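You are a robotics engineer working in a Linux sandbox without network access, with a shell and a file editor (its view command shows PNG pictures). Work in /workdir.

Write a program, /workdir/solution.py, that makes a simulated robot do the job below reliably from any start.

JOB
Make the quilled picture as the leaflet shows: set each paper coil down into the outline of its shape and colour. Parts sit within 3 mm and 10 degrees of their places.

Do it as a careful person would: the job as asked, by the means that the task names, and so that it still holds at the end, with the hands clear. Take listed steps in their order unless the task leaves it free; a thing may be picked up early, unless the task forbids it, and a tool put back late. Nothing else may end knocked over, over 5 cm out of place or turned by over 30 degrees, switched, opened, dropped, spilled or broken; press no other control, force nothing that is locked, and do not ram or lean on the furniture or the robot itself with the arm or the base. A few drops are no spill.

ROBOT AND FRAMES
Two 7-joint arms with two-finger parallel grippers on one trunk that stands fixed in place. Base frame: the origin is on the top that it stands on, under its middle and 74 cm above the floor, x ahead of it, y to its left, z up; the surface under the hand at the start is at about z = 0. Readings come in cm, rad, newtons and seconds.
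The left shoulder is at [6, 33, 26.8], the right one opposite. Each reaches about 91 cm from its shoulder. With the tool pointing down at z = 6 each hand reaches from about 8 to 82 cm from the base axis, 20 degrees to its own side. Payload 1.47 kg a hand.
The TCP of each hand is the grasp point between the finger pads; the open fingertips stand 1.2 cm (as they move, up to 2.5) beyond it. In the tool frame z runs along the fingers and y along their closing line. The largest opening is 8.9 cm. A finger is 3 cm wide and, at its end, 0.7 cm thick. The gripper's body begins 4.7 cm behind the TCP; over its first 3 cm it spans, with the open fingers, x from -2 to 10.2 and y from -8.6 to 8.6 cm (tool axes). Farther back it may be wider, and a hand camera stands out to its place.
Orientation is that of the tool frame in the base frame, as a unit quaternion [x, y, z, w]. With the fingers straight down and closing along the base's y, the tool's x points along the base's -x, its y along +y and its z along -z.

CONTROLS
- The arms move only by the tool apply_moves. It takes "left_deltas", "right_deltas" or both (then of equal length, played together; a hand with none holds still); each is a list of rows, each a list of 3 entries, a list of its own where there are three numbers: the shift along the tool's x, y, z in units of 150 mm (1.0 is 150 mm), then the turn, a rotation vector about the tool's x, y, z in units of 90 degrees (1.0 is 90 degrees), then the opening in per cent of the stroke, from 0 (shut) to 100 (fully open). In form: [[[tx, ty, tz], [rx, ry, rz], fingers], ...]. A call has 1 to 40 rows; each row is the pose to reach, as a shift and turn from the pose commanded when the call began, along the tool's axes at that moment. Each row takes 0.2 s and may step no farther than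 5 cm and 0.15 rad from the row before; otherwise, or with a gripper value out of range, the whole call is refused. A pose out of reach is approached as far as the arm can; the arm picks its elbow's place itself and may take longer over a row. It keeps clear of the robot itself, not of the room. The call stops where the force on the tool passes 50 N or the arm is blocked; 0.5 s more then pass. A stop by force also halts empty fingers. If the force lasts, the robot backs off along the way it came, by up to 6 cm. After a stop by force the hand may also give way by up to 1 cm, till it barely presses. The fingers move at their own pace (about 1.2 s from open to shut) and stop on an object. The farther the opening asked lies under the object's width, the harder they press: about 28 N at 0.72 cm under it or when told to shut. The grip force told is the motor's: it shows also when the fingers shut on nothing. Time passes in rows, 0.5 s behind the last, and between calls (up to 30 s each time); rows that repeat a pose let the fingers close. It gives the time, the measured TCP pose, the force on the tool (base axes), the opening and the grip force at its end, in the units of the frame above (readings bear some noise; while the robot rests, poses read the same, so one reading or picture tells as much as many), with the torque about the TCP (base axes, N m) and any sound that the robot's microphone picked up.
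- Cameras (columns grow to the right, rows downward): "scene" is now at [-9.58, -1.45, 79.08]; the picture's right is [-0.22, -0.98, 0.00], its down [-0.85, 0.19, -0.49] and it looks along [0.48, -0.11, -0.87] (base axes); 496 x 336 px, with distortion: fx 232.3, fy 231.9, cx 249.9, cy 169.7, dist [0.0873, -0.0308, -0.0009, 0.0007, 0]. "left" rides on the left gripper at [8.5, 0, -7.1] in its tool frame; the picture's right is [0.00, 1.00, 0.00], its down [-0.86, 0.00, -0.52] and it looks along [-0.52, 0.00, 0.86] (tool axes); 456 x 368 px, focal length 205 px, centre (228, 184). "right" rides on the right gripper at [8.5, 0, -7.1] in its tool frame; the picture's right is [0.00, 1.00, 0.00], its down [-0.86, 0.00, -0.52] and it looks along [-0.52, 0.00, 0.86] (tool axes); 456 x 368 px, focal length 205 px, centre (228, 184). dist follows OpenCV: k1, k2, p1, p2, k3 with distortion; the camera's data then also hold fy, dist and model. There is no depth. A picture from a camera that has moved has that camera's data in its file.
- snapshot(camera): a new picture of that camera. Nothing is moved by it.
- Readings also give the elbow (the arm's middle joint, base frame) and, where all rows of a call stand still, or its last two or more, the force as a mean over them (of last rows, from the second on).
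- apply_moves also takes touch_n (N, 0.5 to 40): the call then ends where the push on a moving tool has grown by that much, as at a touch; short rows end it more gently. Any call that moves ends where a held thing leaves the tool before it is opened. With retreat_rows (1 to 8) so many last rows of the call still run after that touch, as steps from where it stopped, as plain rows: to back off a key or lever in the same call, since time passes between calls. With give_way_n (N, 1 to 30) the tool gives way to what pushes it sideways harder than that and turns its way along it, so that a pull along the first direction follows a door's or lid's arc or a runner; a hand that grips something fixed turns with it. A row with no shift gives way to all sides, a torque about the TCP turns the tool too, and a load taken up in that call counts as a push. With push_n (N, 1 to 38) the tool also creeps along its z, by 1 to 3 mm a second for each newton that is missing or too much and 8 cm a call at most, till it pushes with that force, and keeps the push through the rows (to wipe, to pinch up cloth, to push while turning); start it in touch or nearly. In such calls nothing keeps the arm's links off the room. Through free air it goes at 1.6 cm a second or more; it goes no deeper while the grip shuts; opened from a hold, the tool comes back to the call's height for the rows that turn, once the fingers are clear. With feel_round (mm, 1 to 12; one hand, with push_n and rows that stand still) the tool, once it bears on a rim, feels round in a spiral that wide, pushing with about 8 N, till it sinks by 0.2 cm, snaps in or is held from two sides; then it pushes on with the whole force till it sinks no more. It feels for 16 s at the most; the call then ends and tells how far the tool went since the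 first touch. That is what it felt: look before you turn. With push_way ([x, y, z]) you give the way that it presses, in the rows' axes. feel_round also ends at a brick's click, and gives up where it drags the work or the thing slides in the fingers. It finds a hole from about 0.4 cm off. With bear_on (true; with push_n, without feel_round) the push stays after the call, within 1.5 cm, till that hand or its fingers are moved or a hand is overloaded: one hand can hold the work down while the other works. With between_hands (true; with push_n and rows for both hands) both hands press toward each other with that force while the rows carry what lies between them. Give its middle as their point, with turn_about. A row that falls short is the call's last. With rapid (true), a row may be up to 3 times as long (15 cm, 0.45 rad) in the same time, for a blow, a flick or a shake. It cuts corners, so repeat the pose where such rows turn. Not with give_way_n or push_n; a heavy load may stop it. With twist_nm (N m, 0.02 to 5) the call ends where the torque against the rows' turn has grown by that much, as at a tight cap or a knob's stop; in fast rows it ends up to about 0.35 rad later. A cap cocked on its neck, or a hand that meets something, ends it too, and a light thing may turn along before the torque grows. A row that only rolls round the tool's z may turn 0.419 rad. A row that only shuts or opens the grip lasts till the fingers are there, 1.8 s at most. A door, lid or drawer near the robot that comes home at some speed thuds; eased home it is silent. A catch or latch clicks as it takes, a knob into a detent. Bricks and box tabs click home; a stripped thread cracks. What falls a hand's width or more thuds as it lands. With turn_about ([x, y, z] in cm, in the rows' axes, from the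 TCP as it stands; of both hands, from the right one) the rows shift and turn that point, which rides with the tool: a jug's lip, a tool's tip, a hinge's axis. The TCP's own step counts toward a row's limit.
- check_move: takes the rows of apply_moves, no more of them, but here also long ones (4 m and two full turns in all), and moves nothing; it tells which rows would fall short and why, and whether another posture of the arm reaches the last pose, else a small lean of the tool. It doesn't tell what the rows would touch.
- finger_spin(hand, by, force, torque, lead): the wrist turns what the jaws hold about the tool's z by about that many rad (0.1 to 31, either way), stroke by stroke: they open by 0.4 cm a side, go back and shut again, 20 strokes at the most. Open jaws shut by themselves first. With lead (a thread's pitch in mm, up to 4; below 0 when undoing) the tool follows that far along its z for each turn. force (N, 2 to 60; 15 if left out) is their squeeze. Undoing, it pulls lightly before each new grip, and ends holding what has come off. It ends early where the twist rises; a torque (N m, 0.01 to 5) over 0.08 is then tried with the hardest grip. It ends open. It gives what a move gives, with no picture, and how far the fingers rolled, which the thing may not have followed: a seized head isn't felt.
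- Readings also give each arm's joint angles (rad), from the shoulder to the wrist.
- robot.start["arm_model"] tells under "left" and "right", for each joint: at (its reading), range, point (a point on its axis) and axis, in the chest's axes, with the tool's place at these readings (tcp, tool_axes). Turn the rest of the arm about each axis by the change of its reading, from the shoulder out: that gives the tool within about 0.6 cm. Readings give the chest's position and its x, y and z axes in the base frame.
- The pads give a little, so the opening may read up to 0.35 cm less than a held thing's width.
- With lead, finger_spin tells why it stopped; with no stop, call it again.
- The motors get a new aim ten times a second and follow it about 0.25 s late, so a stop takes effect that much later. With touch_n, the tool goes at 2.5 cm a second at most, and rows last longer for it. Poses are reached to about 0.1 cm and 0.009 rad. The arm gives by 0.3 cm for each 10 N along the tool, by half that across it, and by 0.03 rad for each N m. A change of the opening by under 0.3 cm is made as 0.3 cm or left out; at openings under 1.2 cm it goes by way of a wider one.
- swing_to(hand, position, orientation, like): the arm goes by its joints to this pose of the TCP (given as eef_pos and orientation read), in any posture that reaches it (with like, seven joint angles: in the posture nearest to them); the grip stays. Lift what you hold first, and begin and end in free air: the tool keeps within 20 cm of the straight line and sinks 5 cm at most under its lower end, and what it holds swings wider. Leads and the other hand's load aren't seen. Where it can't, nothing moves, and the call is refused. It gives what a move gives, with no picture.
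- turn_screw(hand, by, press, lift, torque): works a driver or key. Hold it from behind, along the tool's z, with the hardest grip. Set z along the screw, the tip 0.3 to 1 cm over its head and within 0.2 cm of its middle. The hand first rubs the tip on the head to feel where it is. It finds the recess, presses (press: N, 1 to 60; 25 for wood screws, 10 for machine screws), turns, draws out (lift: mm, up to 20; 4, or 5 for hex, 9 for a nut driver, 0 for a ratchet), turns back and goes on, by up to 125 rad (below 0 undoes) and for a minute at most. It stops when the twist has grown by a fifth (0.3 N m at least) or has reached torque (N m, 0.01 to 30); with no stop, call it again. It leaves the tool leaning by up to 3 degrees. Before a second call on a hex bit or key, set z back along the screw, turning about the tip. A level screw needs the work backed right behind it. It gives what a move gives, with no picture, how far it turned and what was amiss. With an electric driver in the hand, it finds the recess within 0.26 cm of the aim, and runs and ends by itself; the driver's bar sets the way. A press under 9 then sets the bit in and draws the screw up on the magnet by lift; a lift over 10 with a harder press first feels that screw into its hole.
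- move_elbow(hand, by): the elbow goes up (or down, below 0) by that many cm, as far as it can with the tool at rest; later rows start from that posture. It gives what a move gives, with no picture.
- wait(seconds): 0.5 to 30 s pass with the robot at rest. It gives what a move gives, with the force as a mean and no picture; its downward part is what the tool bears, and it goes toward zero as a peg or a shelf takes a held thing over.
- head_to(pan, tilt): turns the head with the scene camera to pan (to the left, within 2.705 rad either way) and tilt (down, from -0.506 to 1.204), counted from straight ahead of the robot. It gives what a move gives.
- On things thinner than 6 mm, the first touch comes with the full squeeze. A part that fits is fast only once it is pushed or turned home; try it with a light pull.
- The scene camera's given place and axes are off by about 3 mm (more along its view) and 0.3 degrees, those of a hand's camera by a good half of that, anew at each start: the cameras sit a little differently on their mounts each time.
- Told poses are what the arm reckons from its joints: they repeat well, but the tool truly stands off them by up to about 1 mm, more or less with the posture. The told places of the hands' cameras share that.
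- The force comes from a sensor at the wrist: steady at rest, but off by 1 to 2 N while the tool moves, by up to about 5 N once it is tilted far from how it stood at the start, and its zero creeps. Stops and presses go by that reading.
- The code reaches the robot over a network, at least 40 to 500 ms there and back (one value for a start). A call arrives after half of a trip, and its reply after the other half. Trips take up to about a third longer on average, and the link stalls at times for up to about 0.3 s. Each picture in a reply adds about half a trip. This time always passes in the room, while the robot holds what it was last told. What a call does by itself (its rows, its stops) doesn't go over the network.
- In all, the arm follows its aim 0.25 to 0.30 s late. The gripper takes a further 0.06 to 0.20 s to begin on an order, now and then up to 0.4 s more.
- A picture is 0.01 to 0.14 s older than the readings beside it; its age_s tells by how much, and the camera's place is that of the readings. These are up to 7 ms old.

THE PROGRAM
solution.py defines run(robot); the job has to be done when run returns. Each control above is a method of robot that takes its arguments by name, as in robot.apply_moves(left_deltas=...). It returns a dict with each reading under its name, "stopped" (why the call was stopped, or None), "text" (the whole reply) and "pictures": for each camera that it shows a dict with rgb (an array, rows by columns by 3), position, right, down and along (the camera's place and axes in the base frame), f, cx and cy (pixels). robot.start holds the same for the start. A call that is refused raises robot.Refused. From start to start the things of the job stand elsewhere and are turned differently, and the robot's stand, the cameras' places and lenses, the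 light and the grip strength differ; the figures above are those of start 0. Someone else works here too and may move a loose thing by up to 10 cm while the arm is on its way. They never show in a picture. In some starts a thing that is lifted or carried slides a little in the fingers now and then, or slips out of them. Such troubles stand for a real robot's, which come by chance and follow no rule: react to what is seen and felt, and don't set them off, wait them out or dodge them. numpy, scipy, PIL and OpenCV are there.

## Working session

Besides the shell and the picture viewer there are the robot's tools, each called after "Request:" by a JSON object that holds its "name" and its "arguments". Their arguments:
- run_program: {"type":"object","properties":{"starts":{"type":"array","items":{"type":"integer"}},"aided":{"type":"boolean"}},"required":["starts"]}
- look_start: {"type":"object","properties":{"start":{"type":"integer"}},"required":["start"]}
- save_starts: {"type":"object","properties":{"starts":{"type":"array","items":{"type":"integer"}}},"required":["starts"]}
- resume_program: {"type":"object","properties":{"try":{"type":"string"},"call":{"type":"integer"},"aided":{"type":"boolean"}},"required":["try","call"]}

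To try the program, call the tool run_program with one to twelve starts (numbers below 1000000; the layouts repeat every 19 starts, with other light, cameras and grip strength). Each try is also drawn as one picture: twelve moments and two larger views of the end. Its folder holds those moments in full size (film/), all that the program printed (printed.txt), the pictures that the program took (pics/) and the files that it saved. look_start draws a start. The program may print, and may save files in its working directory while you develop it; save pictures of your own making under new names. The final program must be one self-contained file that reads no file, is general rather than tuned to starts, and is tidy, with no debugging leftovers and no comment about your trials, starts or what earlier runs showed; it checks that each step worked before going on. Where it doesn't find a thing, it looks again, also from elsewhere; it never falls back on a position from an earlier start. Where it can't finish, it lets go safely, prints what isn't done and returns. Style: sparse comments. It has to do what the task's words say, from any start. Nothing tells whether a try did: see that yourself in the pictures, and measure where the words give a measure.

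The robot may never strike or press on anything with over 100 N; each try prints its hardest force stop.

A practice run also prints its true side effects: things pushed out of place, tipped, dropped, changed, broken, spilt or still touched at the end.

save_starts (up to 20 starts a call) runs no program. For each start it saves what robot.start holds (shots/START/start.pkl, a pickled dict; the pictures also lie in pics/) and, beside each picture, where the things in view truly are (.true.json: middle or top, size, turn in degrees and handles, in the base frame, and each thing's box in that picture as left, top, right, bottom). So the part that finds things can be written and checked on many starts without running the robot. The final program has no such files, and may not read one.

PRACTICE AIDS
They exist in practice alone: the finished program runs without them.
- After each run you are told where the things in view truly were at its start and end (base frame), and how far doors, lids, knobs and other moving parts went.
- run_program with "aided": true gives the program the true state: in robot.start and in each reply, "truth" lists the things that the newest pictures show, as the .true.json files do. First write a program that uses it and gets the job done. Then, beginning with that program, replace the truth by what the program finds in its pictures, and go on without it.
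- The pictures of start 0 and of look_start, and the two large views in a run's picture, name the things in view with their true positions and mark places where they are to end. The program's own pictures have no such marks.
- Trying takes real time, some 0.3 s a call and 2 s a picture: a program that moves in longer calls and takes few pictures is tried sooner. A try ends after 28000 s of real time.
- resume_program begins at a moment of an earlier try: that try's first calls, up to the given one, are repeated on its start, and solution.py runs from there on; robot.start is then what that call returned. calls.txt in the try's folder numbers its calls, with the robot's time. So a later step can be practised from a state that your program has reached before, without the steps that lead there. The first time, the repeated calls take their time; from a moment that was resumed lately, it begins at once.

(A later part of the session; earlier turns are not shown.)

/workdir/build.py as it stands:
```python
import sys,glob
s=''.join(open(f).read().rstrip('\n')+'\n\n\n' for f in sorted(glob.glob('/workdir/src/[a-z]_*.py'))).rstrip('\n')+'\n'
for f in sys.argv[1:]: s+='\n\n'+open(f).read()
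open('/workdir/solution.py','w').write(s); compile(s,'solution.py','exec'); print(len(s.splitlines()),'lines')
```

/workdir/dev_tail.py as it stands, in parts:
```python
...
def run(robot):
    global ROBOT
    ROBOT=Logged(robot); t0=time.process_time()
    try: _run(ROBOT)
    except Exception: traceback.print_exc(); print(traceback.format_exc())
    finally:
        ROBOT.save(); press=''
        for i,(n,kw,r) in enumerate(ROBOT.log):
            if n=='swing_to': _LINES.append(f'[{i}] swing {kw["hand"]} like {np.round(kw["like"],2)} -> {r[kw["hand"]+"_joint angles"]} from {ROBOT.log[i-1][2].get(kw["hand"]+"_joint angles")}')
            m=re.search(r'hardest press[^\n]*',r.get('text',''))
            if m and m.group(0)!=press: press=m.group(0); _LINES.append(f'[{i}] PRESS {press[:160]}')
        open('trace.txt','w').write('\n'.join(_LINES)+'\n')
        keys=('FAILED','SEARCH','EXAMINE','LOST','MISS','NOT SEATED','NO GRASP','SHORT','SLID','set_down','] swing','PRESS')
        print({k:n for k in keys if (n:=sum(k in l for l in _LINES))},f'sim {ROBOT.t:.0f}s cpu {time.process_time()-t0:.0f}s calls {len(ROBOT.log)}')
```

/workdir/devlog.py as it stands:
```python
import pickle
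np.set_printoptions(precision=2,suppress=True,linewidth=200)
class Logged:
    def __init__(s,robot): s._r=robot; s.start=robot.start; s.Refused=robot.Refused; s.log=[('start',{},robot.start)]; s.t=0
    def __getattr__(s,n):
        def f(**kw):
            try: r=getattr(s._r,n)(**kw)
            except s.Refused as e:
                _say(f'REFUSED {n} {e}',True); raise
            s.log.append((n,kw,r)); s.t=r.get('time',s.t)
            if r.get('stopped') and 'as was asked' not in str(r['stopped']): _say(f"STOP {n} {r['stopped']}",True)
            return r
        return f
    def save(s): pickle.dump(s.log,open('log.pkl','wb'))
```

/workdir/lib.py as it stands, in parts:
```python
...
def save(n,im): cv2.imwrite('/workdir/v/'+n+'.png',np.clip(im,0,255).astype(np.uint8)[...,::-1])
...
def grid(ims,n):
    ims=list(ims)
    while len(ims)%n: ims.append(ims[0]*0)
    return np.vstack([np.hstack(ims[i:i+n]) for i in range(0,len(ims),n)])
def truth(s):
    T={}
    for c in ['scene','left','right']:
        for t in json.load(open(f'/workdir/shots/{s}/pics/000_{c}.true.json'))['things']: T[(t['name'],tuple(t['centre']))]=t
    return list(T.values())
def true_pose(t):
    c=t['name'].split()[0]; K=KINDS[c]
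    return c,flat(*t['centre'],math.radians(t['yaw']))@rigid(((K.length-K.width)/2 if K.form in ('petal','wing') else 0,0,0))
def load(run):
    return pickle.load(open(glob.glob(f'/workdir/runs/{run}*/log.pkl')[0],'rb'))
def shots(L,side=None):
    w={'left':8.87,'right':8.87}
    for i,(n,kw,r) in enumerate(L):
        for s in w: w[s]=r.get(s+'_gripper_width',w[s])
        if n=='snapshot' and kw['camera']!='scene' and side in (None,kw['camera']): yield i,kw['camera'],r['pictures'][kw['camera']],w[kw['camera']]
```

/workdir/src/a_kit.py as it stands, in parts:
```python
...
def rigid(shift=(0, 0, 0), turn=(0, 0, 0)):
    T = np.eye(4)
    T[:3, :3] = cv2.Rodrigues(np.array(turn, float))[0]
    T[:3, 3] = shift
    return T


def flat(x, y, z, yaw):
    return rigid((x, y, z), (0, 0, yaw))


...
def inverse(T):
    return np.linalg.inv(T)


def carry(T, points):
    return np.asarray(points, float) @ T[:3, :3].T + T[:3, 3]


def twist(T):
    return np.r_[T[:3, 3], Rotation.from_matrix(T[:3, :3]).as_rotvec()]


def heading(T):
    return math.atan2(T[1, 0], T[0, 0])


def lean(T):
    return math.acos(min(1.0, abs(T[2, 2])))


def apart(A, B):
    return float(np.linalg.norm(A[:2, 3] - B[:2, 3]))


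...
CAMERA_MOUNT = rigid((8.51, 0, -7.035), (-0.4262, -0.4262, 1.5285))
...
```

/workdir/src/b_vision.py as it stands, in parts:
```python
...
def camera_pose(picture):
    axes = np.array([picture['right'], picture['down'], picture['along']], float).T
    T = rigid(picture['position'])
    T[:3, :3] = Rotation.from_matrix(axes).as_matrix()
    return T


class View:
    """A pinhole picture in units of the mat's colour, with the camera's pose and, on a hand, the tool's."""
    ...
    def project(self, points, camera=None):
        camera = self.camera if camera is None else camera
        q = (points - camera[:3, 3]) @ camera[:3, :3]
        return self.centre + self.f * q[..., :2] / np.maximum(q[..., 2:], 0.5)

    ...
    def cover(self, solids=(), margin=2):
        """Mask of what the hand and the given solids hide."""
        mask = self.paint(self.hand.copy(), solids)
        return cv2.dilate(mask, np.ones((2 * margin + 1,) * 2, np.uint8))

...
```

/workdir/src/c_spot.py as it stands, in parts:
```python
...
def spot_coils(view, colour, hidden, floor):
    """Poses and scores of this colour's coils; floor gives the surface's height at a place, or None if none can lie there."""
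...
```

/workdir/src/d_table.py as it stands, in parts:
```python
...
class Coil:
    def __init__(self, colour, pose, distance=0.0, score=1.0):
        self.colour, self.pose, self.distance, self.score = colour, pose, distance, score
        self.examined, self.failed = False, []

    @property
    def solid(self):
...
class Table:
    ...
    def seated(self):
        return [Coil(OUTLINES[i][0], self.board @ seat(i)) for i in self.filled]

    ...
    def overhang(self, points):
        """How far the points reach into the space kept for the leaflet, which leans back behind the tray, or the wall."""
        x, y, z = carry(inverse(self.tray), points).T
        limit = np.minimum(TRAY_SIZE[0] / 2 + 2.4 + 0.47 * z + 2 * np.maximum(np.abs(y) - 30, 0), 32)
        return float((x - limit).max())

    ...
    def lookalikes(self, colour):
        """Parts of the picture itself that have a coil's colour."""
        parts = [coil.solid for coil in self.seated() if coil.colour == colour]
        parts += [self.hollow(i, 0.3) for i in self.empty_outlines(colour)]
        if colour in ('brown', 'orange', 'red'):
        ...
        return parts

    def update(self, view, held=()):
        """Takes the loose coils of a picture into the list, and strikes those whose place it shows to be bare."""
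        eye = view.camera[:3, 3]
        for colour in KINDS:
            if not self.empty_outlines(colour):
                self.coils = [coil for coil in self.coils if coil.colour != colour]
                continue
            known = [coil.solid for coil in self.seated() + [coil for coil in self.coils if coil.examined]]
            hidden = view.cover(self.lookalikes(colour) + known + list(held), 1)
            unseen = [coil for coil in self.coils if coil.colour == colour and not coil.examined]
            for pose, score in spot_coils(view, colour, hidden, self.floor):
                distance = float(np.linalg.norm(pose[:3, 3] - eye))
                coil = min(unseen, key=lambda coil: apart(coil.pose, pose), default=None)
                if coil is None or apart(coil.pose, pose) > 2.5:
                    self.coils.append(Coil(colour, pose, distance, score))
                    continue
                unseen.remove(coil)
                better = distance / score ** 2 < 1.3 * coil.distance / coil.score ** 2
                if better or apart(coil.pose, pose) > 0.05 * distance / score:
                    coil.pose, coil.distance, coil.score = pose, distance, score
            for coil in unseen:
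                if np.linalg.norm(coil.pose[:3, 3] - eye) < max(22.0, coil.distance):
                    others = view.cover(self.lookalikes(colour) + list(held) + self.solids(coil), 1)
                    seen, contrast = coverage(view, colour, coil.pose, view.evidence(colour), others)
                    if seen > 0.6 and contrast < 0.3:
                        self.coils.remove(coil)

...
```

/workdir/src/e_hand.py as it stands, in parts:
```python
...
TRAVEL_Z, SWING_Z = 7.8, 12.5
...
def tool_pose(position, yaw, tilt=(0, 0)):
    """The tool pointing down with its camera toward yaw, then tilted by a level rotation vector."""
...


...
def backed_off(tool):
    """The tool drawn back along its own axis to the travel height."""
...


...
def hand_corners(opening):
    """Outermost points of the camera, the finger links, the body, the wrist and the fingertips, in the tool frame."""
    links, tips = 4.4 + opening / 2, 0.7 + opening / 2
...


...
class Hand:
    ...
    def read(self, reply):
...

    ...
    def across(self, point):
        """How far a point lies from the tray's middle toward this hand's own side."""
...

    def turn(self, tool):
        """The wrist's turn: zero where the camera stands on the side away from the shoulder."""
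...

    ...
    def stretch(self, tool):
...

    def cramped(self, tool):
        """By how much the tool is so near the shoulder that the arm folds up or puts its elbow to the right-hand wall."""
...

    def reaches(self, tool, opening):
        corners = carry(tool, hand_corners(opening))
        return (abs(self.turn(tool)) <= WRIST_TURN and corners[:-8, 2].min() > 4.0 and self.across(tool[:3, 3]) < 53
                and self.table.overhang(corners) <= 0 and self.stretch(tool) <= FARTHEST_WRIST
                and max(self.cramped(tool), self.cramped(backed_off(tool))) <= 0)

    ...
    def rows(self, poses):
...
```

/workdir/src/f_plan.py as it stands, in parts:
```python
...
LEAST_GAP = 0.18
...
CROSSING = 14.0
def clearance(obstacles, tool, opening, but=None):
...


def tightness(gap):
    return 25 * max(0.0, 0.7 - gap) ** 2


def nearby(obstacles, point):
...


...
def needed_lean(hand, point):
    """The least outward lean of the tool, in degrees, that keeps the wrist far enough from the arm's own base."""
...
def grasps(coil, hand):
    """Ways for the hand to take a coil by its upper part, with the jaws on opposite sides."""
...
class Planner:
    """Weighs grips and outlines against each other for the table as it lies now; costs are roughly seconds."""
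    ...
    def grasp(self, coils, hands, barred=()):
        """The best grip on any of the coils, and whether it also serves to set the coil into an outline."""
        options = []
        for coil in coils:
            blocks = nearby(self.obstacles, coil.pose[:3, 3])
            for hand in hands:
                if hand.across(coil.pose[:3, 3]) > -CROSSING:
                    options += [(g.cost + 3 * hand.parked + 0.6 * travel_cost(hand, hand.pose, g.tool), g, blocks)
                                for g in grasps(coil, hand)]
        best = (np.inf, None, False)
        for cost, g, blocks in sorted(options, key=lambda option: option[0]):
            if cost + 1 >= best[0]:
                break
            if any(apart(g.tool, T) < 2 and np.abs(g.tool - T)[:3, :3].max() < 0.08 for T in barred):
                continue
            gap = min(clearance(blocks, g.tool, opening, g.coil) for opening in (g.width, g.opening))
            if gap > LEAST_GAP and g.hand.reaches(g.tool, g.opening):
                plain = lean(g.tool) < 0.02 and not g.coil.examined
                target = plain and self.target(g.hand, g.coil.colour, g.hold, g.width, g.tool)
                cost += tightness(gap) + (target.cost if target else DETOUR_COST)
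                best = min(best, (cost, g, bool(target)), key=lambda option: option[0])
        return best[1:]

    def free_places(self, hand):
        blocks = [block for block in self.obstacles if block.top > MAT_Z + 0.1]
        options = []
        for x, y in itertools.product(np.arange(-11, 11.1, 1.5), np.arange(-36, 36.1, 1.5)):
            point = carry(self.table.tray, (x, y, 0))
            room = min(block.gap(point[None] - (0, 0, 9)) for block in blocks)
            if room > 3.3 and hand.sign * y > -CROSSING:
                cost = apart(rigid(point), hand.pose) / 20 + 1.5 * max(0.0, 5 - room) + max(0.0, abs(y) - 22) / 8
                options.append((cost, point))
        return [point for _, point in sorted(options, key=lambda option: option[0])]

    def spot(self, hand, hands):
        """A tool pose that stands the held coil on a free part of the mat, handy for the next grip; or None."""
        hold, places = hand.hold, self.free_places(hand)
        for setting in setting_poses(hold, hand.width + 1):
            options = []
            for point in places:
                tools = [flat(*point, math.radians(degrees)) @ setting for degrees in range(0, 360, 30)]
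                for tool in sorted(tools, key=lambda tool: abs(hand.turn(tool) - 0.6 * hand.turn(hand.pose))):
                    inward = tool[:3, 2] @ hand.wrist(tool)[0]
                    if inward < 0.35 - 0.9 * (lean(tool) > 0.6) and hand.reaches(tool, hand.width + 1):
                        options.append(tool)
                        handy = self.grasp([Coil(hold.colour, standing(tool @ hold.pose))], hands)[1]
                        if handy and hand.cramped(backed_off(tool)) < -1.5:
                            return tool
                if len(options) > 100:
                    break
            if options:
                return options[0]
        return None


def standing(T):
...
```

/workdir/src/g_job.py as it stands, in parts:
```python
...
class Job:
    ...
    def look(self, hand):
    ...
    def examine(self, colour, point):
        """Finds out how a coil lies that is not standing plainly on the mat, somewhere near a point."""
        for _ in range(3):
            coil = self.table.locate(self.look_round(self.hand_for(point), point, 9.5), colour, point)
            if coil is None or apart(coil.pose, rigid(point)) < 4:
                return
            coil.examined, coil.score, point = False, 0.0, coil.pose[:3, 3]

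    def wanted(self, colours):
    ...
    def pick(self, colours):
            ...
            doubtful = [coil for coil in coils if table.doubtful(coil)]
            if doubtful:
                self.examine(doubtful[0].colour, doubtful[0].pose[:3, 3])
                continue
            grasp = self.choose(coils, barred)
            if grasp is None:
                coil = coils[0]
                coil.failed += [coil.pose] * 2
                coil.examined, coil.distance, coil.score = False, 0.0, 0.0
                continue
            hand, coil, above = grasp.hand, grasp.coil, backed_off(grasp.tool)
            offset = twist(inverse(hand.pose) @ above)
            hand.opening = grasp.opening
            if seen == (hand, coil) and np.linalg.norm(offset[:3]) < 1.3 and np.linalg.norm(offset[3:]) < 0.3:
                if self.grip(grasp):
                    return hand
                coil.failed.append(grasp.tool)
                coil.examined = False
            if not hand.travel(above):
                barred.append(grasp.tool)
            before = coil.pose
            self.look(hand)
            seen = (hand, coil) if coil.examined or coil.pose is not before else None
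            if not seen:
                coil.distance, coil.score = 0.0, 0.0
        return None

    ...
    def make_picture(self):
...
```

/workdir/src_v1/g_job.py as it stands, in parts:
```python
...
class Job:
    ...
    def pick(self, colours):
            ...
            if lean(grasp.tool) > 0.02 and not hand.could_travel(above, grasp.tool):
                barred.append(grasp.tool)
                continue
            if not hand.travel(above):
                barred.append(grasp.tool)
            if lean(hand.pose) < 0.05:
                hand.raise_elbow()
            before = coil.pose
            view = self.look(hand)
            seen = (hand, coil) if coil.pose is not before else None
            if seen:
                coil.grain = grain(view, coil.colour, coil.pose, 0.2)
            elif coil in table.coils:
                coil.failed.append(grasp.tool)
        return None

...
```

```bash
cd /workdir && cat >> lib.py <<'EOF'
class End(BaseException): pass
class Replay:
    class Refused(Exception): pass
    def __init__(s,L,stop=None): s.L=L; s.k=0; s.start=L[0][2]; s.stop=stop or len(L)-1
    def __getattr__(s,n):
        def f(**kw):
            if s.k>=s.stop: raise End('stop')
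            if s.L[s.k+1][0]!=n: raise End(f'diverged at {s.k+1}: {n} vs {s.L[s.k+1][0]}')
            s.k+=1; return s.L[s.k][2]
        return f
def replay(run,stop=None):
    L=load(run); r=Replay(L,stop); j=Job(r)
    try: j.make_picture()
    except End as e: print('end:',e,r.k)
    except ZeroDivisionError: print('zero',r.k)
    return j,L
def view_at(j,L,i):
    side=L[i][1]['camera']; h=j.hands[side=='right']
    w=[r[side+'_gripper_width'] for n,k,r in L[:i+1] if side+'_gripper_width' in r][-1]
    return View(L[i][2]['pictures'][side],h.white,h.correction,w)
def show(v,name,coils=(),k=2):
    im=np.ascontiguousarray(np.clip(cv2.resize(np.clip(v.image,0,9)**0.75,None,fx=k,fy=k,interpolation=cv2.INTER_CUBIC)*120,0,255).astype(np.uint8))
    for c in coils:
        px=v.project(c.solid); cv2.polylines(im,[cv2.convexHull(np.round((px+.5)*k-.5).astype(np.int32))],True,(255,255,255),1)
    if name: save(name,im)
    return im
EOF
cat > t28.py <<'EOF'
from lib import *
ims=[]
for run in ('010_start1/','010_start16/','010_start4/','010_start6/'):
    j,L=replay(run[:-1]); 
    sn=[i for i,l in enumerate(L) if l[0]=='snapshot']
    print(run,[(i,L[i][1]['camera']) for i in sn[-4:]])
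    d=[c for c in j.table.coils if c.score==0]; print([(c.colour,c.pose[:3,3]) for c in d])
    v=view_at(j,L,sn[-2]); ims.append(show(v,None,d,k=1.5))
    for c in d:
        print([(p[:3,3],s) for p,s in spot_coils(v,c.colour,v.cover(j.table.lookalikes(c.colour)+[x.solid for x in j.table.seated()],1),j.table.floor)])
save('a',grid(ims,2))
EOF
sed -i "s#glob.glob(f'/workdir/runs/{run}\*/log.pkl')\[0\]#sorted(glob.glob(f'/workdir/runs/{run}*/log.pkl'))[0]#" lib.py; python3 t28.py
```

```text
zero 108
010_start1/ [(99, 'right'), (102, 'right'), (106, 'right'), (108, 'right')]
[('yellow', array([ 38.693, -28.097,   1.3  ]))]
[(array([ 38.712, -28.073,   1.299]), np.float64(0.7972819346837536))]
zero 71
010_start16/ [(62, 'right'), (65, 'right'), (69, 'right'), (71, 'right')]
[('orange', array([43.512, -4.725,  1.3  ]))]
[(array([43.623, -4.808,  1.301]), np.float64(0.6462631023204306))]
zero 156
010_start4/ [(148, 'left'), (152, 'left'), (154, 'left'), (156, 'left')]
[('yellow', array([43.677,  7.372,  1.3  ]))]
[(array([43.717,  7.298,  1.302]), np.float64(0.619188003554331))]
zero 152
010_start6/ [(141, 'left'), (144, 'left'), (150, 'left'), (152, 'left')]
[('yellow', array([34.501, 27.569,  1.302]))]
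[(array([34.511, 27.567,  1.3  ]), np.float64(0.8555071511715013))]
```

View /workdir/v/a.png

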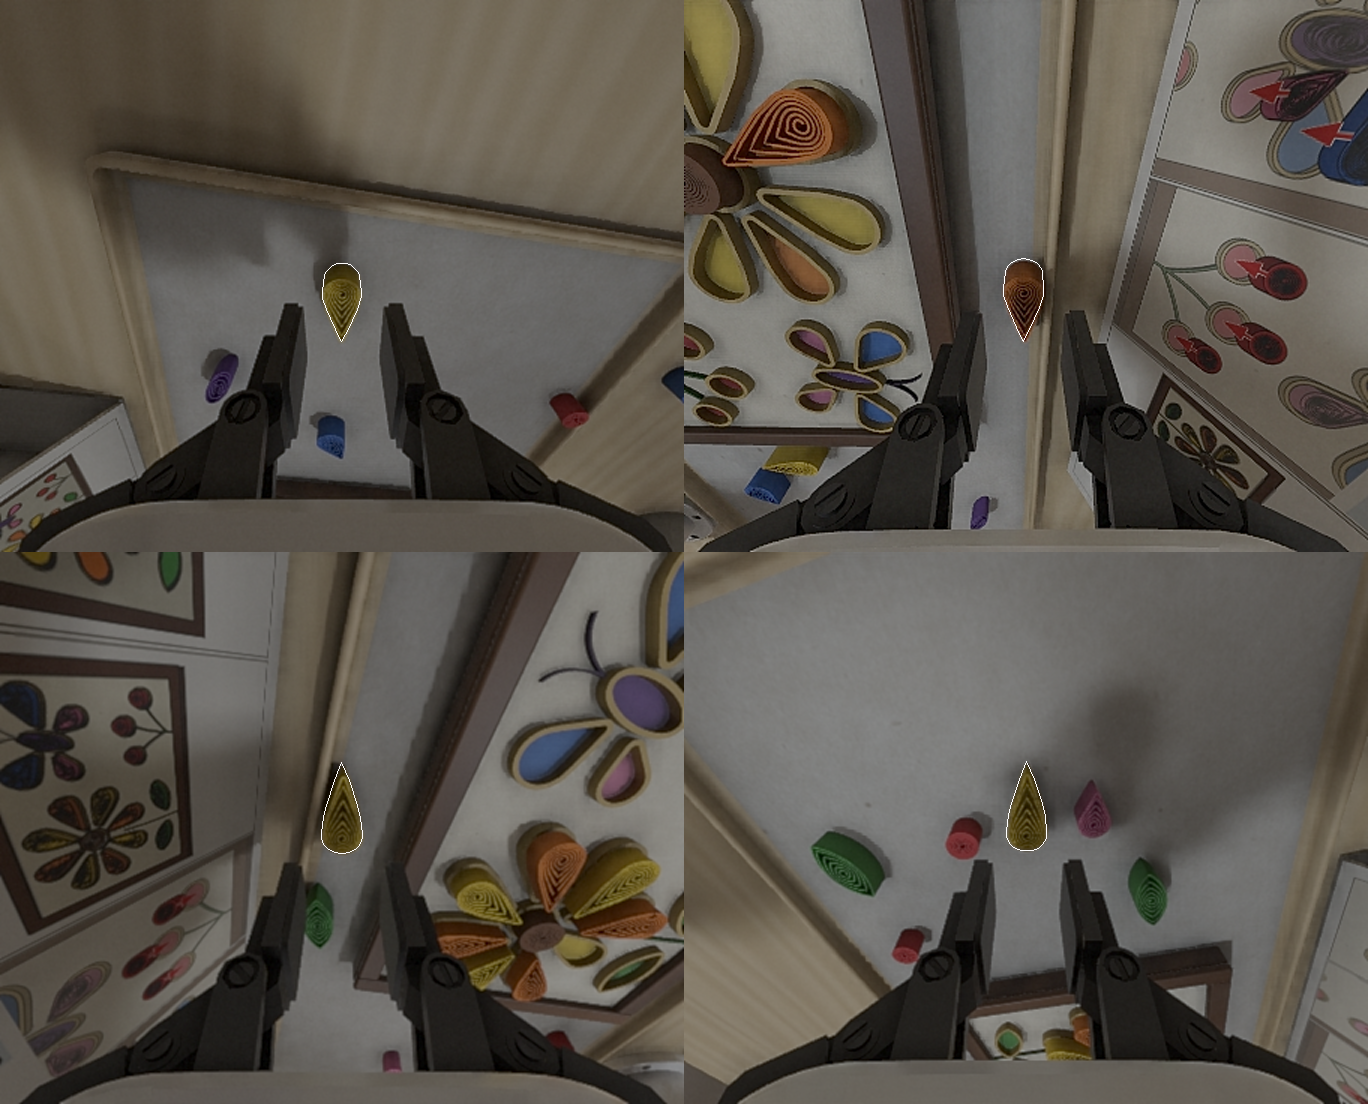

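```bash
cd /workdir && python3 - <<'EOF'
s=open('src/d_table.py').read()
s=s.replace("""        self.examined, self.failed = False, []

""","""        self.examined, self.failed, self.view = False, [], None

    def doubt(self):
        self.examined, self.distance, self.score = False, 0.0, 0.1

""")
s=s.replace("""                unseen.remove(coil)
                better""","""                unseen.remove(coil)
                coil.view = view
                better""")
open('src/d_table.py','w').write(s)
s=open('src/g_job.py').read()
s=s.replace("""            coil.examined, coil.score, point = False, 0.0, coil.pose[:3, 3]
""","""            coil.doubt()
            point = coil.pose[:3, 3]
""")
s=s.replace("""                coil.examined, coil.distance, coil.score = False, 0.0, 0.0
""","""                coil.doubt()
""")
s=s.replace("""            before = coil.pose
            self.look(hand)
            seen = (hand, coil) if coil.examined or coil.pose is not before else None
            if not seen:
                coil.distance, coil.score = 0.0, 0.0
""","""            view = self.look(hand)
            seen = (hand, coil) if coil.examined or coil.view is view else None
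            if not seen:
                coil.doubt()
""")
open('src/g_job.py','w').write(s)
EOF
cat > t29.py <<'EOF'
from lib import *
ims=[]
for run,c in (('010_start4',52),('010_start6',77)):
    L=load(run)
    for i in range(c-6,c+7):
        n,k,r=L[i]; side=k.get('camera') or [s for s in ('left','right') if s+'_deltas' in k][0]
        print(i,n,side,r.get(side+'_eef_pos'),r.get(side+'_ft_force'),r.get(side+'_moment'),r.get('stopped'),[(t['centre'],t['yaw'],t.get('tilt')) for t in r.get('truth',[]) if t['name'].startswith('orange') and t['centre'][2]>3] if n=='snapshot' else '')
EOF
python3 t29.py
```

```text
46 apply_moves left [40.29, 33.11, 3.7] [0.1, 0.0, 0.0] [0.0, 0.02, 0.01] None 
47 apply_moves left [40.29, 33.15, 3.74] [0.0, 0.2, 0.1] [-0.03, 0.0, 0.02] None 
48 snapshot left None None None None []
49 apply_moves left [36.72, 12.23, 7.75] [0.1, 0.1, -0.2] [-0.02, 0.01, 0.01] None 
50 snapshot left None None None None [([35.8, 11.9, 5.3], 22.0, 0)]
51 apply_moves left [36.69, 12.34, 6.34] [0.0, 0.0, 0.0] [-0.01, -0.02, 0.02] None 
52 apply_moves left [36.75, 12.22, 5.7] [-0.2, 0.1, 0.5] [0.01, 0.03, 0.01] stopped in row 8 (left hand): the force on the tool changed by as much as was asked; the commanded pose now lies on the row's line, as far along as the tool got 
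53 apply_moves left [36.75, 12.23, 6.91] [0.2, -0.1, 0.1] [0.02, 0.03, 0.0] None 
54 apply_moves left [36.74, 12.23, 7.71] [0.1, -0.2, -0.1] [0.04, 0.0, 0.01] None 
55 snapshot left None None None None [([35.8, 11.8, 5.3], 22.0, 0)]
56 apply_moves left [36.61, 12.21, 6.35] [0.2, 0.0, 0.1] [0.0, 0.02, 0.01] None 
57 apply_moves left [36.65, 12.24, 5.33] [0.1, -0.2, 0.5] [0.02, 0.01, 0.01] stopped in row 10 (left hand): the force on the tool changed by as much as was asked; the commanded pose now lies on the row's line, as far along as the tool got 
58 snapshot left None None None None []
71 apply_moves right [37.95, -24.61, 3.77] [0.2, 0.0, 0.1] [-0.02, 0.03, 0.0] None 
72 apply_moves right [37.94, -24.61, 3.78] [0.1, 0.0, 0.2] [0.0, 0.01, -0.01] None 
73 snapshot right None None None None []
74 apply_moves right [34.64, 10.55, 7.84] [0.0, 0.1, 0.0] [-0.01, 0.01, 0.0] None 
75 snapshot right None None None None [([35.0, 9.5, 5.4], 112.0, 0)]
76 apply_moves right [34.5, 10.56, 6.35] [-0.1, 0.0, 0.0] [-0.01, -0.01, 0.0] None 
77 apply_moves right [34.61, 10.55, 5.74] [0.2, -0.4, 0.6] [0.0, 0.07, -0.02] stopped in row 9 (right hand): the force on the tool changed by as much as was asked; the commanded pose now lies on the row's line, as far along as the tool got 
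78 apply_moves right [34.62, 10.57, 7.0] [0.3, -0.1, 0.0] [0.01, 0.04, 0.0] None 
79 apply_moves right [34.63, 10.55, 7.78] [0.3, -0.2, -0.1] [0.02, 0.04, 0.0] None 
80 snapshot right None None None None [([35.0, 9.5, 5.3], 112.0, 0)]
81 apply_moves right [34.58, 10.41, 6.38] [0.4, 0.3, -0.1] [-0.04, 0.05, 0.0] None 
82 apply_moves right [34.6, 10.55, 5.36] [-0.4, -0.8, 2.8] [-0.06, 0.07, 0.0] None 
83 snapshot right None None None None []
```

```bash
cd /workdir && cat > t30.py <<'EOF'
from lib import *
for run in ('010_start4','010_start6','010_start1'):
    L=load(run); D={'left':[],'right':[]}
    for i,(n,k,r) in enumerate(L):
        if n=='snapshot' and k['camera']!='scene' and k['camera']+'_eef_pos' in L[i-1][2]:
            s=k['camera']; T=camera_pose(r['pictures'][s])@inverse(CAMERA_MOUNT); p=L[i-1][2]
            E=rigid(p[s+'_eef_pos'],Rotation.from_quat(p[s+'_orientation']).as_rotvec())
            D[s].append(np.r_[T[:3,3]-E[:3,3],twist(inverse(E)@T)])
    for s in D: d=np.array(D[s]); print(run,s,len(d),'mean',d.mean(0)*10,'\n   std',d.std(0)*10)
print(L[50][2].keys(), L[50][2]['text'], {k:v for k,v in L[50][2]['pictures']['left'].items() if k!='rgb'} if 'left' in L[50][2]['pictures'] else '')
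EOF
python3 t30.py
```

```text
010_start4 left 26 mean [ 0.265  0.365 -0.056  0.311  0.075  0.056 -0.002  0.009  0.   ] 
   std [0.185 0.207 0.166 0.288 0.307 0.166 0.009 0.009 0.015]
010_start4 right 25 mean [-0.794 -0.811  0.053 -0.194  0.11  -0.046  0.007  0.001  0.002] 
   std [0.134 0.201 0.213 0.683 0.912 0.206 0.011 0.013 0.012]
010_start6 left 22 mean [ 0.193  0.314 -0.085  0.212  0.086  0.085  0.001 -0.001 -0.003] 
   std [0.224 0.358 0.235 0.392 0.328 0.235 0.013 0.012 0.011]
010_start6 right 28 mean [-0.514 -1.397 -0.051 -0.178  0.116  0.05   0.002  0.    -0.005] 
   std [0.193 0.28  0.152 1.182 0.944 0.151 0.014 0.016 0.015]
010_start1 left 14 mean [-0.122  0.505 -0.157  0.206 -0.1    0.157 -0.004  0.006  0.012] 
   std [0.19  0.141 0.196 0.378 0.361 0.198 0.006 0.009 0.009]
010_start1 right 24 mean [ 0.377 -1.181 -0.005  0.293  0.038  0.005  0.005  0.003  0.017] 
   std [0.218 0.262 0.121 1.093 0.608 0.122 0.01  0.01  0.011]
dict_keys(['stopped', 'text', 'taken', 'truth', 'pictures']) taken {'position': array([50.22, 16.83, 14.84]), 'right': array([ 0.363, -0.932,  0.005]), 'down': array([-0.798, -0.307,  0.519]), 'along': array([-0.481, -0.192, -0.855]), 'f': 204.8, 'cx': 228.0, 'cy': 184.0, 'age_s': 0.019}
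```

```bash
cd /workdir && cat > t31.py <<'EOF'
from lib import *
S=pickle.load(open('scene19.pkl','rb'))
class R: pass
def setup(s):
    st=pickle.load(open(f'shots/{s}/start.pkl','rb')); b,w,tr=S[s]; tb=truth(s)[0]; b=flat(tb['centre'][0],tb['centre'][1],0,math.radians(tb['yaw']))
    T=Table(b,tr); T.coils=[Coil(*true_pose(t)) for t in truth(s)[1:]]
    r=R(); r.start=st; H=[Hand(r,x,T) for x in ('left','right')]; return T,H
if __name__=='__main__':
    s=int(sys.argv[1]); T,H=setup(s); p=np.array([float(sys.argv[2]),float(sys.argv[3]),0]); c=min(T.coils,key=lambda c:apart(c.pose,rigid(p)))
    print(c.colour,c.pose[:3,3],math.degrees(heading(c.pose)),'in tray',carry(inverse(T.tray),c.pose[:3,3]),'tray',T.tray[:2,3],math.degrees(heading(T.tray)))
    print([(x.colour,x.pose[:2,3]) for x in T.coils if apart(x.pose,c.pose)<9])
    P=Planner(T); blocks=nearby(P.obstacles,c.pose[:3,3]); rows=[]
    for h in H:
        if h.across(c.pose[:3,3])<-CROSSING: continue
        print(h.side,'lean',needed_lean(h,c.pose[:3,3]))
        for g in grasps(c,h):
            gap=min(clearance(blocks,g.tool,o,c) for o in (g.width,g.opening)); co=carry(g.tool,hand_corners(g.opening))
            rows.append((h.side,round(g.cost,1),round(g.width,1),'gap',round(gap,2),'turn',round(math.degrees(h.turn(g.tool))),'lean',round(math.degrees(lean(g.tool))),'zmin',co[:-8,2].min().round(1),'over',round(T.overhang(co),1),'stretch',round(h.stretch(g.tool),1),'cramp',round(h.cramped(g.tool),1),round(h.cramped(backed_off(g.tool)),1),h.reaches(g.tool,g.opening)))
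    best={}
    for r in rows:
        k=(r[0],r[6]//8,r[8])
        if k not in best or r[4]>best[k][4]: best[k]=r
    for r in sorted(best.values(),key=lambda r:-r[4])[:int(sys.argv[4])]: print(*r)
EOF
python3 t31.py 12 16.6 -29.9 16; python3 t12.py 0 3 | cut -c1-600
```

```text
blue [ 16.567 -30.524   1.3  ] -93.0 in tray [-13.117 -37.666   1.3  ] tray [29.684  7.141] 0.0
[('blue', array([ 16.567, -30.524]))]
right lean 24
right 30.1 3.3 gap 0.27 turn -20 lean 36 zmin 1.5 over -18.9 stretch 19.8 cramp -5.7 -8.4 False
right 32.7 3.3 gap 0.27 turn 160 lean 36 zmin 4.6 over -18.9 stretch 19.8 cramp -5.7 -8.4 False
right 26.1 3.3 gap 0.2 turn -21 lean 30 zmin 2.7 over -22.6 stretch 17.1 cramp -2.9 -5.0 False
right 28.7 3.3 gap 0.2 turn 159 lean 30 zmin 5.1 over -22.6 stretch 17.1 cramp -2.9 -5.0 False
right 22.0 3.3 gap 0.19 turn -21 lean 24 zmin 3.9 over -26.0 stretch 14.4 cramp -0.0 -1.7 False
right 24.7 3.3 gap 0.19 turn 159 lean 24 zmin 5.7 over -26.0 stretch 14.4 cramp -0.0 -1.7 False
right 22.8 3.3 gap -0.02 turn 160 lean 24 zmin 5.5 over -25.5 stretch 14.7 cramp -0.4 -2.1 False
right 26.8 3.3 gap -0.03 turn 160 lean 30 zmin 4.9 over -22.1 stretch 17.4 cramp -3.3 -5.5 False
right 26.4 1.9 gap -0.06 turn -89 lean 24 zmin 4.4 over -25.1 stretch 14.8 cramp -0.6 -2.5 True
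right 20.3 3.3 gap -0.06 turn -4 lean 24 zmin 4.1 over -25.8 stretch 14.5 cramp -0.2 -1.8 True
right 26.4 1.9 gap -0.06 turn 91 lean 24 zmin 4.4 over -25.1 stretch 14.8 cramp -0.6 -2.5 True
right 24.0 3.3 gap -0.06 turn 176 lean 24 zmin 6.5 over -25.8 stretch 14.5 cramp -0.2 -1.8 False
right 27.7 3.3 gap -0.06 turn 159 lean 36 zmin 4.2 over -19.0 stretch 19.6 cramp -5.5 -8.4 False
right 26.4 1.9 gap -0.08 turn 86 lean 24 zmin 4.4 over -25.3 stretch 14.8 cramp -0.6 -2.5 True
right 20.9 3.3 gap -0.08 turn -4 lean 30 zmin 2.4 over -22.1 stretch 18.0 cramp -3.8 -6.2 False
right 24.6 3.3 gap -0.08 turn 176 lean 30 zmin 5.6 over -22.1 stretch 18.0 cramp -3.8 -6.2 False
0 8.5 RELAY yellow:r c15.0 w4.2+1.1 x0.0 lean0 turn83 to [ 41. -26.] lean0 True 0.2s | RELAY blue:r c10.1 w3.3+1.1 x-0.1 lean14 turn-3 to [ 28. -27.] lean14 True 7.3s
3 1.5 RELAY orange:r c15.6 w4.2+1.1 x0.5 lean0 turn-80 to [ 43. -13.] lean0 True 0.1s | RELAY green:l c6.5 w1.8+1.4 x-0.0 lean10 turn110 to [27. 28.] lean3 True 0.5s
```

```bash
cd /workdir && python3 - <<'EOF'
from t31 import *
for s in (0,3,6,15,17):
    T,H=setup(s); print(s,[(c.colour,c.pose[:2,3].round(1),carry(inverse(T.tray),c.pose[:3,3])[:2].round(1),round(math.degrees(heading(c.pose)))) for c in T.coils if carry(inverse(T.tray),c.pose[:3,3])[0]>11.5])
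EOF
```

```text
0 [('orange', array([ 47.8, -10.8]), array([13.5, -3.7]), -118), ('yellow', array([ 47.9, -23.4]), array([ 14.1, -16.3]), 6)]
3 [('orange', array([ 48.1, -10.7]), array([ 14.1, -16.1]), 38)]
6 [('orange', array([ 45.8, -21.1]), array([ 12.1, -21.5]), -152)]
15 [('yellow', array([46.9, 17.1]), array([12.2, 20.9]), 3), ('orange', array([ 47.8, -19.4]), array([ 13.2, -15.5]), -94)]
17 [('yellow', array([47.4,  6.2]), array([13.7, 20.7]), 78), ('orange', array([ 47.3, -30.5]), array([ 13.5, -16. ]), -5)]
```

```bash
cd /workdir && python3 t31.py 0 47.9 -23.4 10; python3 t31.py 3 48.1 -10.7 10;  python3 t31.py 17 47.3 -30.5 8; python3 t31.py 15 46.9 17.1 6
```

```text
yellow [ 47.894 -23.385   1.3  ] 6.000000000000001 in tray [ 14.07  -16.254   1.3  ] tray [34.4  -6.65] -2.0
[('yellow', array([ 47.894, -23.385]))]
right lean 0
right 5.0 2.0 gap 0.36 turn -7 lean 0 zmin 7.7 over 3.3 stretch 35.4 cramp -21.4 -21.4 False
right 15.0 4.2 gap 0.36 turn 83 lean 0 zmin 7.6 over -0.6 stretch 34.3 cramp -20.3 -20.3 True
right 8.3 2.0 gap 0.36 turn 173 lean 0 zmin 7.7 over -2.2 stretch 35.4 cramp -21.4 -21.4 False
right 15.0 4.2 gap 0.36 turn -97 lean 0 zmin 7.6 over -0.6 stretch 34.3 cramp -20.3 -20.3 True
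right 15.6 4.2 gap 0.36 turn -96 lean 0 zmin 7.6 over -0.5 stretch 34.3 cramp -20.2 -20.2 True
orange [ 48.067 -10.723   1.3  ] 38.0 in tray [ 14.117 -16.123   1.3  ] tray [33.95  5.4 ] 0.0
[('orange', array([ 48.067, -10.723]))]
right lean 0
right 5.0 2.0 gap 0.36 turn 10 lean 0 zmin 7.7 over 2.3 stretch 40.1 cramp -19.3 -18.3 False
right 15.0 4.2 gap 0.36 turn 100 lean 0 zmin 7.6 over -0.7 stretch 39.0 cramp -19.0 -17.9 True
right 8.1 2.0 gap 0.36 turn -170 lean 0 zmin 7.7 over -1.4 stretch 40.1 cramp -19.3 -18.3 False
right 15.0 4.2 gap 0.36 turn -80 lean 0 zmin 7.6 over 0.1 stretch 39.0 cramp -19.0 -17.9 False
right 17.5 4.2 gap 0.36 turn -81 lean 0 zmin 7.6 over -0.5 stretch 38.8 cramp -19.2 -18.0 True
orange [ 47.296 -30.496   1.3  ] -5.0 in tray [ 13.542 -15.996   1.3  ] tray [ 33.753 -14.5  ] 0.0
[('orange', array([ 47.296, -30.496]))]
right lean 0
right 10.0 2.0 gap 0.57 turn -9 lean 0 zmin 7.7 over 1.8 stretch 32.9 cramp -18.8 -18.8 False
right 13.2 2.0 gap 0.57 turn 171 lean 0 zmin 7.7 over -3.8 stretch 32.9 cramp -18.8 -18.8 False
right 5.0 2.0 gap 0.36 turn -8 lean 0 zmin 7.7 over 2.7 stretch 33.8 cramp -19.8 -19.8 False
right 15.0 4.2 gap 0.36 turn 81 lean 0 zmin 7.6 over -1.2 stretch 32.7 cramp -18.7 -18.7 True
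right 15.0 4.2 gap 0.36 turn -99 lean 0 zmin 7.6 over -1.2 stretch 32.7 cramp -18.7 -18.7 True
yellow [46.898 17.058  1.3  ] 3.0000000000000004 in tray [12.248 20.908  1.3  ] tray [34.65 -3.85] 0.0
[('yellow', array([46.898, 17.058])), ('orange', array([44.378, 23.752]))]
left lean 0
left 2.5 2.0 gap 0.68 turn 24 lean 0 zmin 7.3 over 1.6 stretch 36.3 cramp -22.3 -22.3 False
left 4.6 2.0 gap 0.68 turn -156 lean 0 zmin 7.3 over -4.0 stretch 36.3 cramp -22.3 -22.3 False
left 15.0 4.2 gap 0.63 turn 115 lean 0 zmin 7.6 over -2.5 stretch 35.3 cramp -21.3 -21.3 True
left 15.0 4.2 gap 0.63 turn -65 lean 0 zmin 7.6 over -2.5 stretch 35.3 cramp -21.3 -21.3 True
left 15.6 4.2 gap 0.63 turn -64 lean 0 zmin 7.6 over -2.5 stretch 35.6 cramp -21.5 -21.5 True
```

```bash
cd /workdir && python3 - <<'EOF'
s=open('src/e_hand.py').read()
s=s.replace("corners[:-8, 2].min() > 4.0","corners[:-8, 2].min() > 3.4")
open('src/e_hand.py','w').write(s)
s=open('src/f_plan.py').read()
s=s.replace("""def tightness(gap):
    return 25 * max(0.0, 0.7 - gap) ** 2
""","""def tightness(gap):
    return 25 * max(0.0, 0.7 - gap) ** 2 + 40 * (gap < LEAST_GAP)
""")
s=s.replace("""            if gap > LEAST_GAP and g.hand.reaches(g.tool, g.opening):""","""            if gap > -0.2 and g.hand.reaches(g.tool, g.opening):""")
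s=s.replace("""            if room > 3.3 and hand.sign * y > -CROSSING:
""","""            if room > 3.3 and hand.sign * y > -CROSSING and hand.cramped(tool_pose(point + (0, 0, TRAVEL_Z), 0)) < -1.5:
""")
s=s.replace("""                        handy = self.grasp([Coil(hold.colour, standing(tool @ hold.pose))], hands)[1]
                        if handy and hand.cramped(backed_off(tool)) < -1.5:
                            return tool
                if len(options) > 100:""","""                        if self.grasp([Coil(hold.colour, standing(tool @ hold.pose))], hands)[1]:
                            return tool
                if len(options) > 60:""")
open('src/f_plan.py','w').write(s)
EOF
python3 t12.py | cut -c1-420
```

```text
0 1.5 RELAY yellow:r c15.0 w4.2+1.1 x0.0 lean0 turn83 to [ 41. -26.] lean0 True 0.2s | RELAY blue:r c10.1 w3.3+1.1 x-0.1 lean14 turn-3 to [ 29. -27.] lean14 True 0.2s
1 1.5 RELAY green:l c5.3 w1.8+1.3 x0.0 lean8 turn-73 to [30. 28.] lean2 True 0.2s | RELAY blue:r c5.6 w2.1+1.2 x0.8 lean22 turn-12 to [ 26. -13.] lean22 True 0.2s
2 2.4 RELAY green:l c5.3 w1.8+1.3 x-0.1 lean10 turn145 to [22. 16.] lean8 True 0.2s | RELAY blue:r c2.2 w2.1+1.1 x0.2 lean16 turn1 to [ 28. -24.] lean16 True 0.2s | RELAY pink:r c4.1 w1.6+1.3 x-0.0 lean6 turn103 to [ 29. -27.] lean1 True 0.2s
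3 1.1 RELAY orange:r c15.6 w4.2+1.1 x0.5 lean0 turn-80 to [ 43. -13.] lean0 True 0.2s | RELAY green:l c6.5 w1.8+1.4 x-0.0 lean10 turn110 to [29. 26.] lean3 True 0.2s
4 1.8 RELAY orange:r c4.2 w2.0+1.3 x0.0 lean6 turn-84 to [ 26. -17.] lean1 True 0.2s | RELAY green:l c17.2 w1.7+1.3 x0.6 lean18 turn-72 to [28. 26.] lean6 True 0.2s | RELAY blue:r c6.9 w2.1+1.3 x0.7 lean18 turn21 to [ 21. -15.] lean17 True 0.2s
5 1.6 RELAY green:l c3.6 w1.8+1.2 x-0.1 lean6 turn134 to [25. 19.] lean4 True 0.2s | RELAY blue:r c11.8 w2.1+1.2 x1.1 lean10 turn40 to [ 27. -24.] lean8 True 0.2s
6 1.7 RELAY orange:r c15.0 w4.2+1.1 x0.0 lean0 turn-79 to [ 44. -18.] lean0 True 0.2s | RELAY green:l c4.6 w1.8+1.3 x-0.1 lean8 turn125 to [27. 23.] lean5 True 0.2s | RELAY blue:r c2.1 w2.1+1.2 x0.2 lean16 turn11 to [ 24. -17.] lean16 True 0.3s
7 0.7 
8 1.6 yellow:l c8.1 w2.0+0.6 x0.5 lean0 turn102 t1.9 | RELAY green:l c6.5 w1.8+1.4 x0.0 lean10 turn-70 to [29. 26.] lean3 True 0.1s | RELAY blue:r c2.4 w2.1+1.2 x0.1 lean6 turn36 to [ 25. -17.] lean5 True 0.2s
9 1.5 RELAY green:l c7.0 w1.8+1.4 x-0.6 lean10 turn110 to [29. 28.] lean4 True 0.2s | RELAY blue:r c3.0 w2.1+1.2 x0.1 lean6 turn-46 to [ 26. -17.] lean4 True 0.2s
10 1.5 RELAY yellow:r c4.2 w2.0+1.3 x0.0 lean6 turn-90 to [ 39. -31.] lean0 True 0.2s | RELAY pink:r c2.3 w1.6+1.2 x0.0 lean4 turn-57 to [ 30. -33.] lean2 True 0.2s
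11 1.4 RELAY orange:r c6.3 w2.0+1.1 x0.0 lean0 turn145 to [ 37. -26.] lean0 True 0.2s | RELAY blue:r c4.0 w2.1+1.3 x0.1 lean8 turn45 to [ 30. -29.] lean6 True 0.2s
12 1.8 RELAY orange:r c2.8 w2.0+1.2 x-0.0 lean4 turn93 to [ 20. -14.] lean0 True 0.2s | RELAY green:l c15.7 w4.2+1.2 x1.2 lean18 turn16 to [29. 28.] lean17 True 0.2s | RELAY blue:r c22.0 w3.3+1.2 x1.3 lean24 turn-21 to [ 20. -13.] lean23 True 0.2s
13 1.0 RELAY green:l c1.8 w1.8+1.2 x0.0 lean4 turn-41 to [25. 18.] lean3 True 0.2s
14 1.4 RELAY blue:r c4.8 w2.1+1.3 x0.1 lean8 turn59 to [ 29. -28.] lean4 True 0.2s
15 1.7 RELAY yellow:l c12.5 w4.2+0.6 x0.0 lean0 turn-65 to [42. 17.] lean0 True 0.2s | RELAY green:l c1.9 w1.8+1.2 x0.0 lean4 turn-42 to [25. 19.] lean3 True 0.1s | RELAY blue:r c11.1 w2.1+1.2 x0.1 lean10 turn-61 to [ 28. -27.] lean5 True 0.2s
16 2.0 RELAY orange:r c3.4 w2.0+1.2 x0.0 lean6 turn-55 to [ 39. -24.] lean3 True 0.2s | RELAY green:l c5.2 w1.8+1.3 x0.6 lean12 turn-34 to [24. 18.] lean10 True 0.2s | RELAY blue:r c10.3 w3.3+1.1 x0.2 lean12 turn0 to [ 29. -24.] lean12 True 0.2s
17 0.9 RELAY orange:r c15.0 w4.2+1.1 x0.0 lean0 turn81 to [ 43. -33.] lean0 True 0.1s
18 1.2 RELAY blue:r c8.2 w2.1+1.1 x0.1 lean10 turn-10 to [ 30. -36.] lean10 True 0.2s
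```

```bash
cd /workdir && sed -i "s/except Exception: traceback.print_exc(); print(traceback.format_exc())/except Exception: _LINES.append(traceback.format_exc()); print('CRASH',traceback.format_exc()[-300:])/" dev_tail.py && rm -rf runs/010_start* && python3 build.py devlog.py dev_tail.py
```

```text
1702 lines
```

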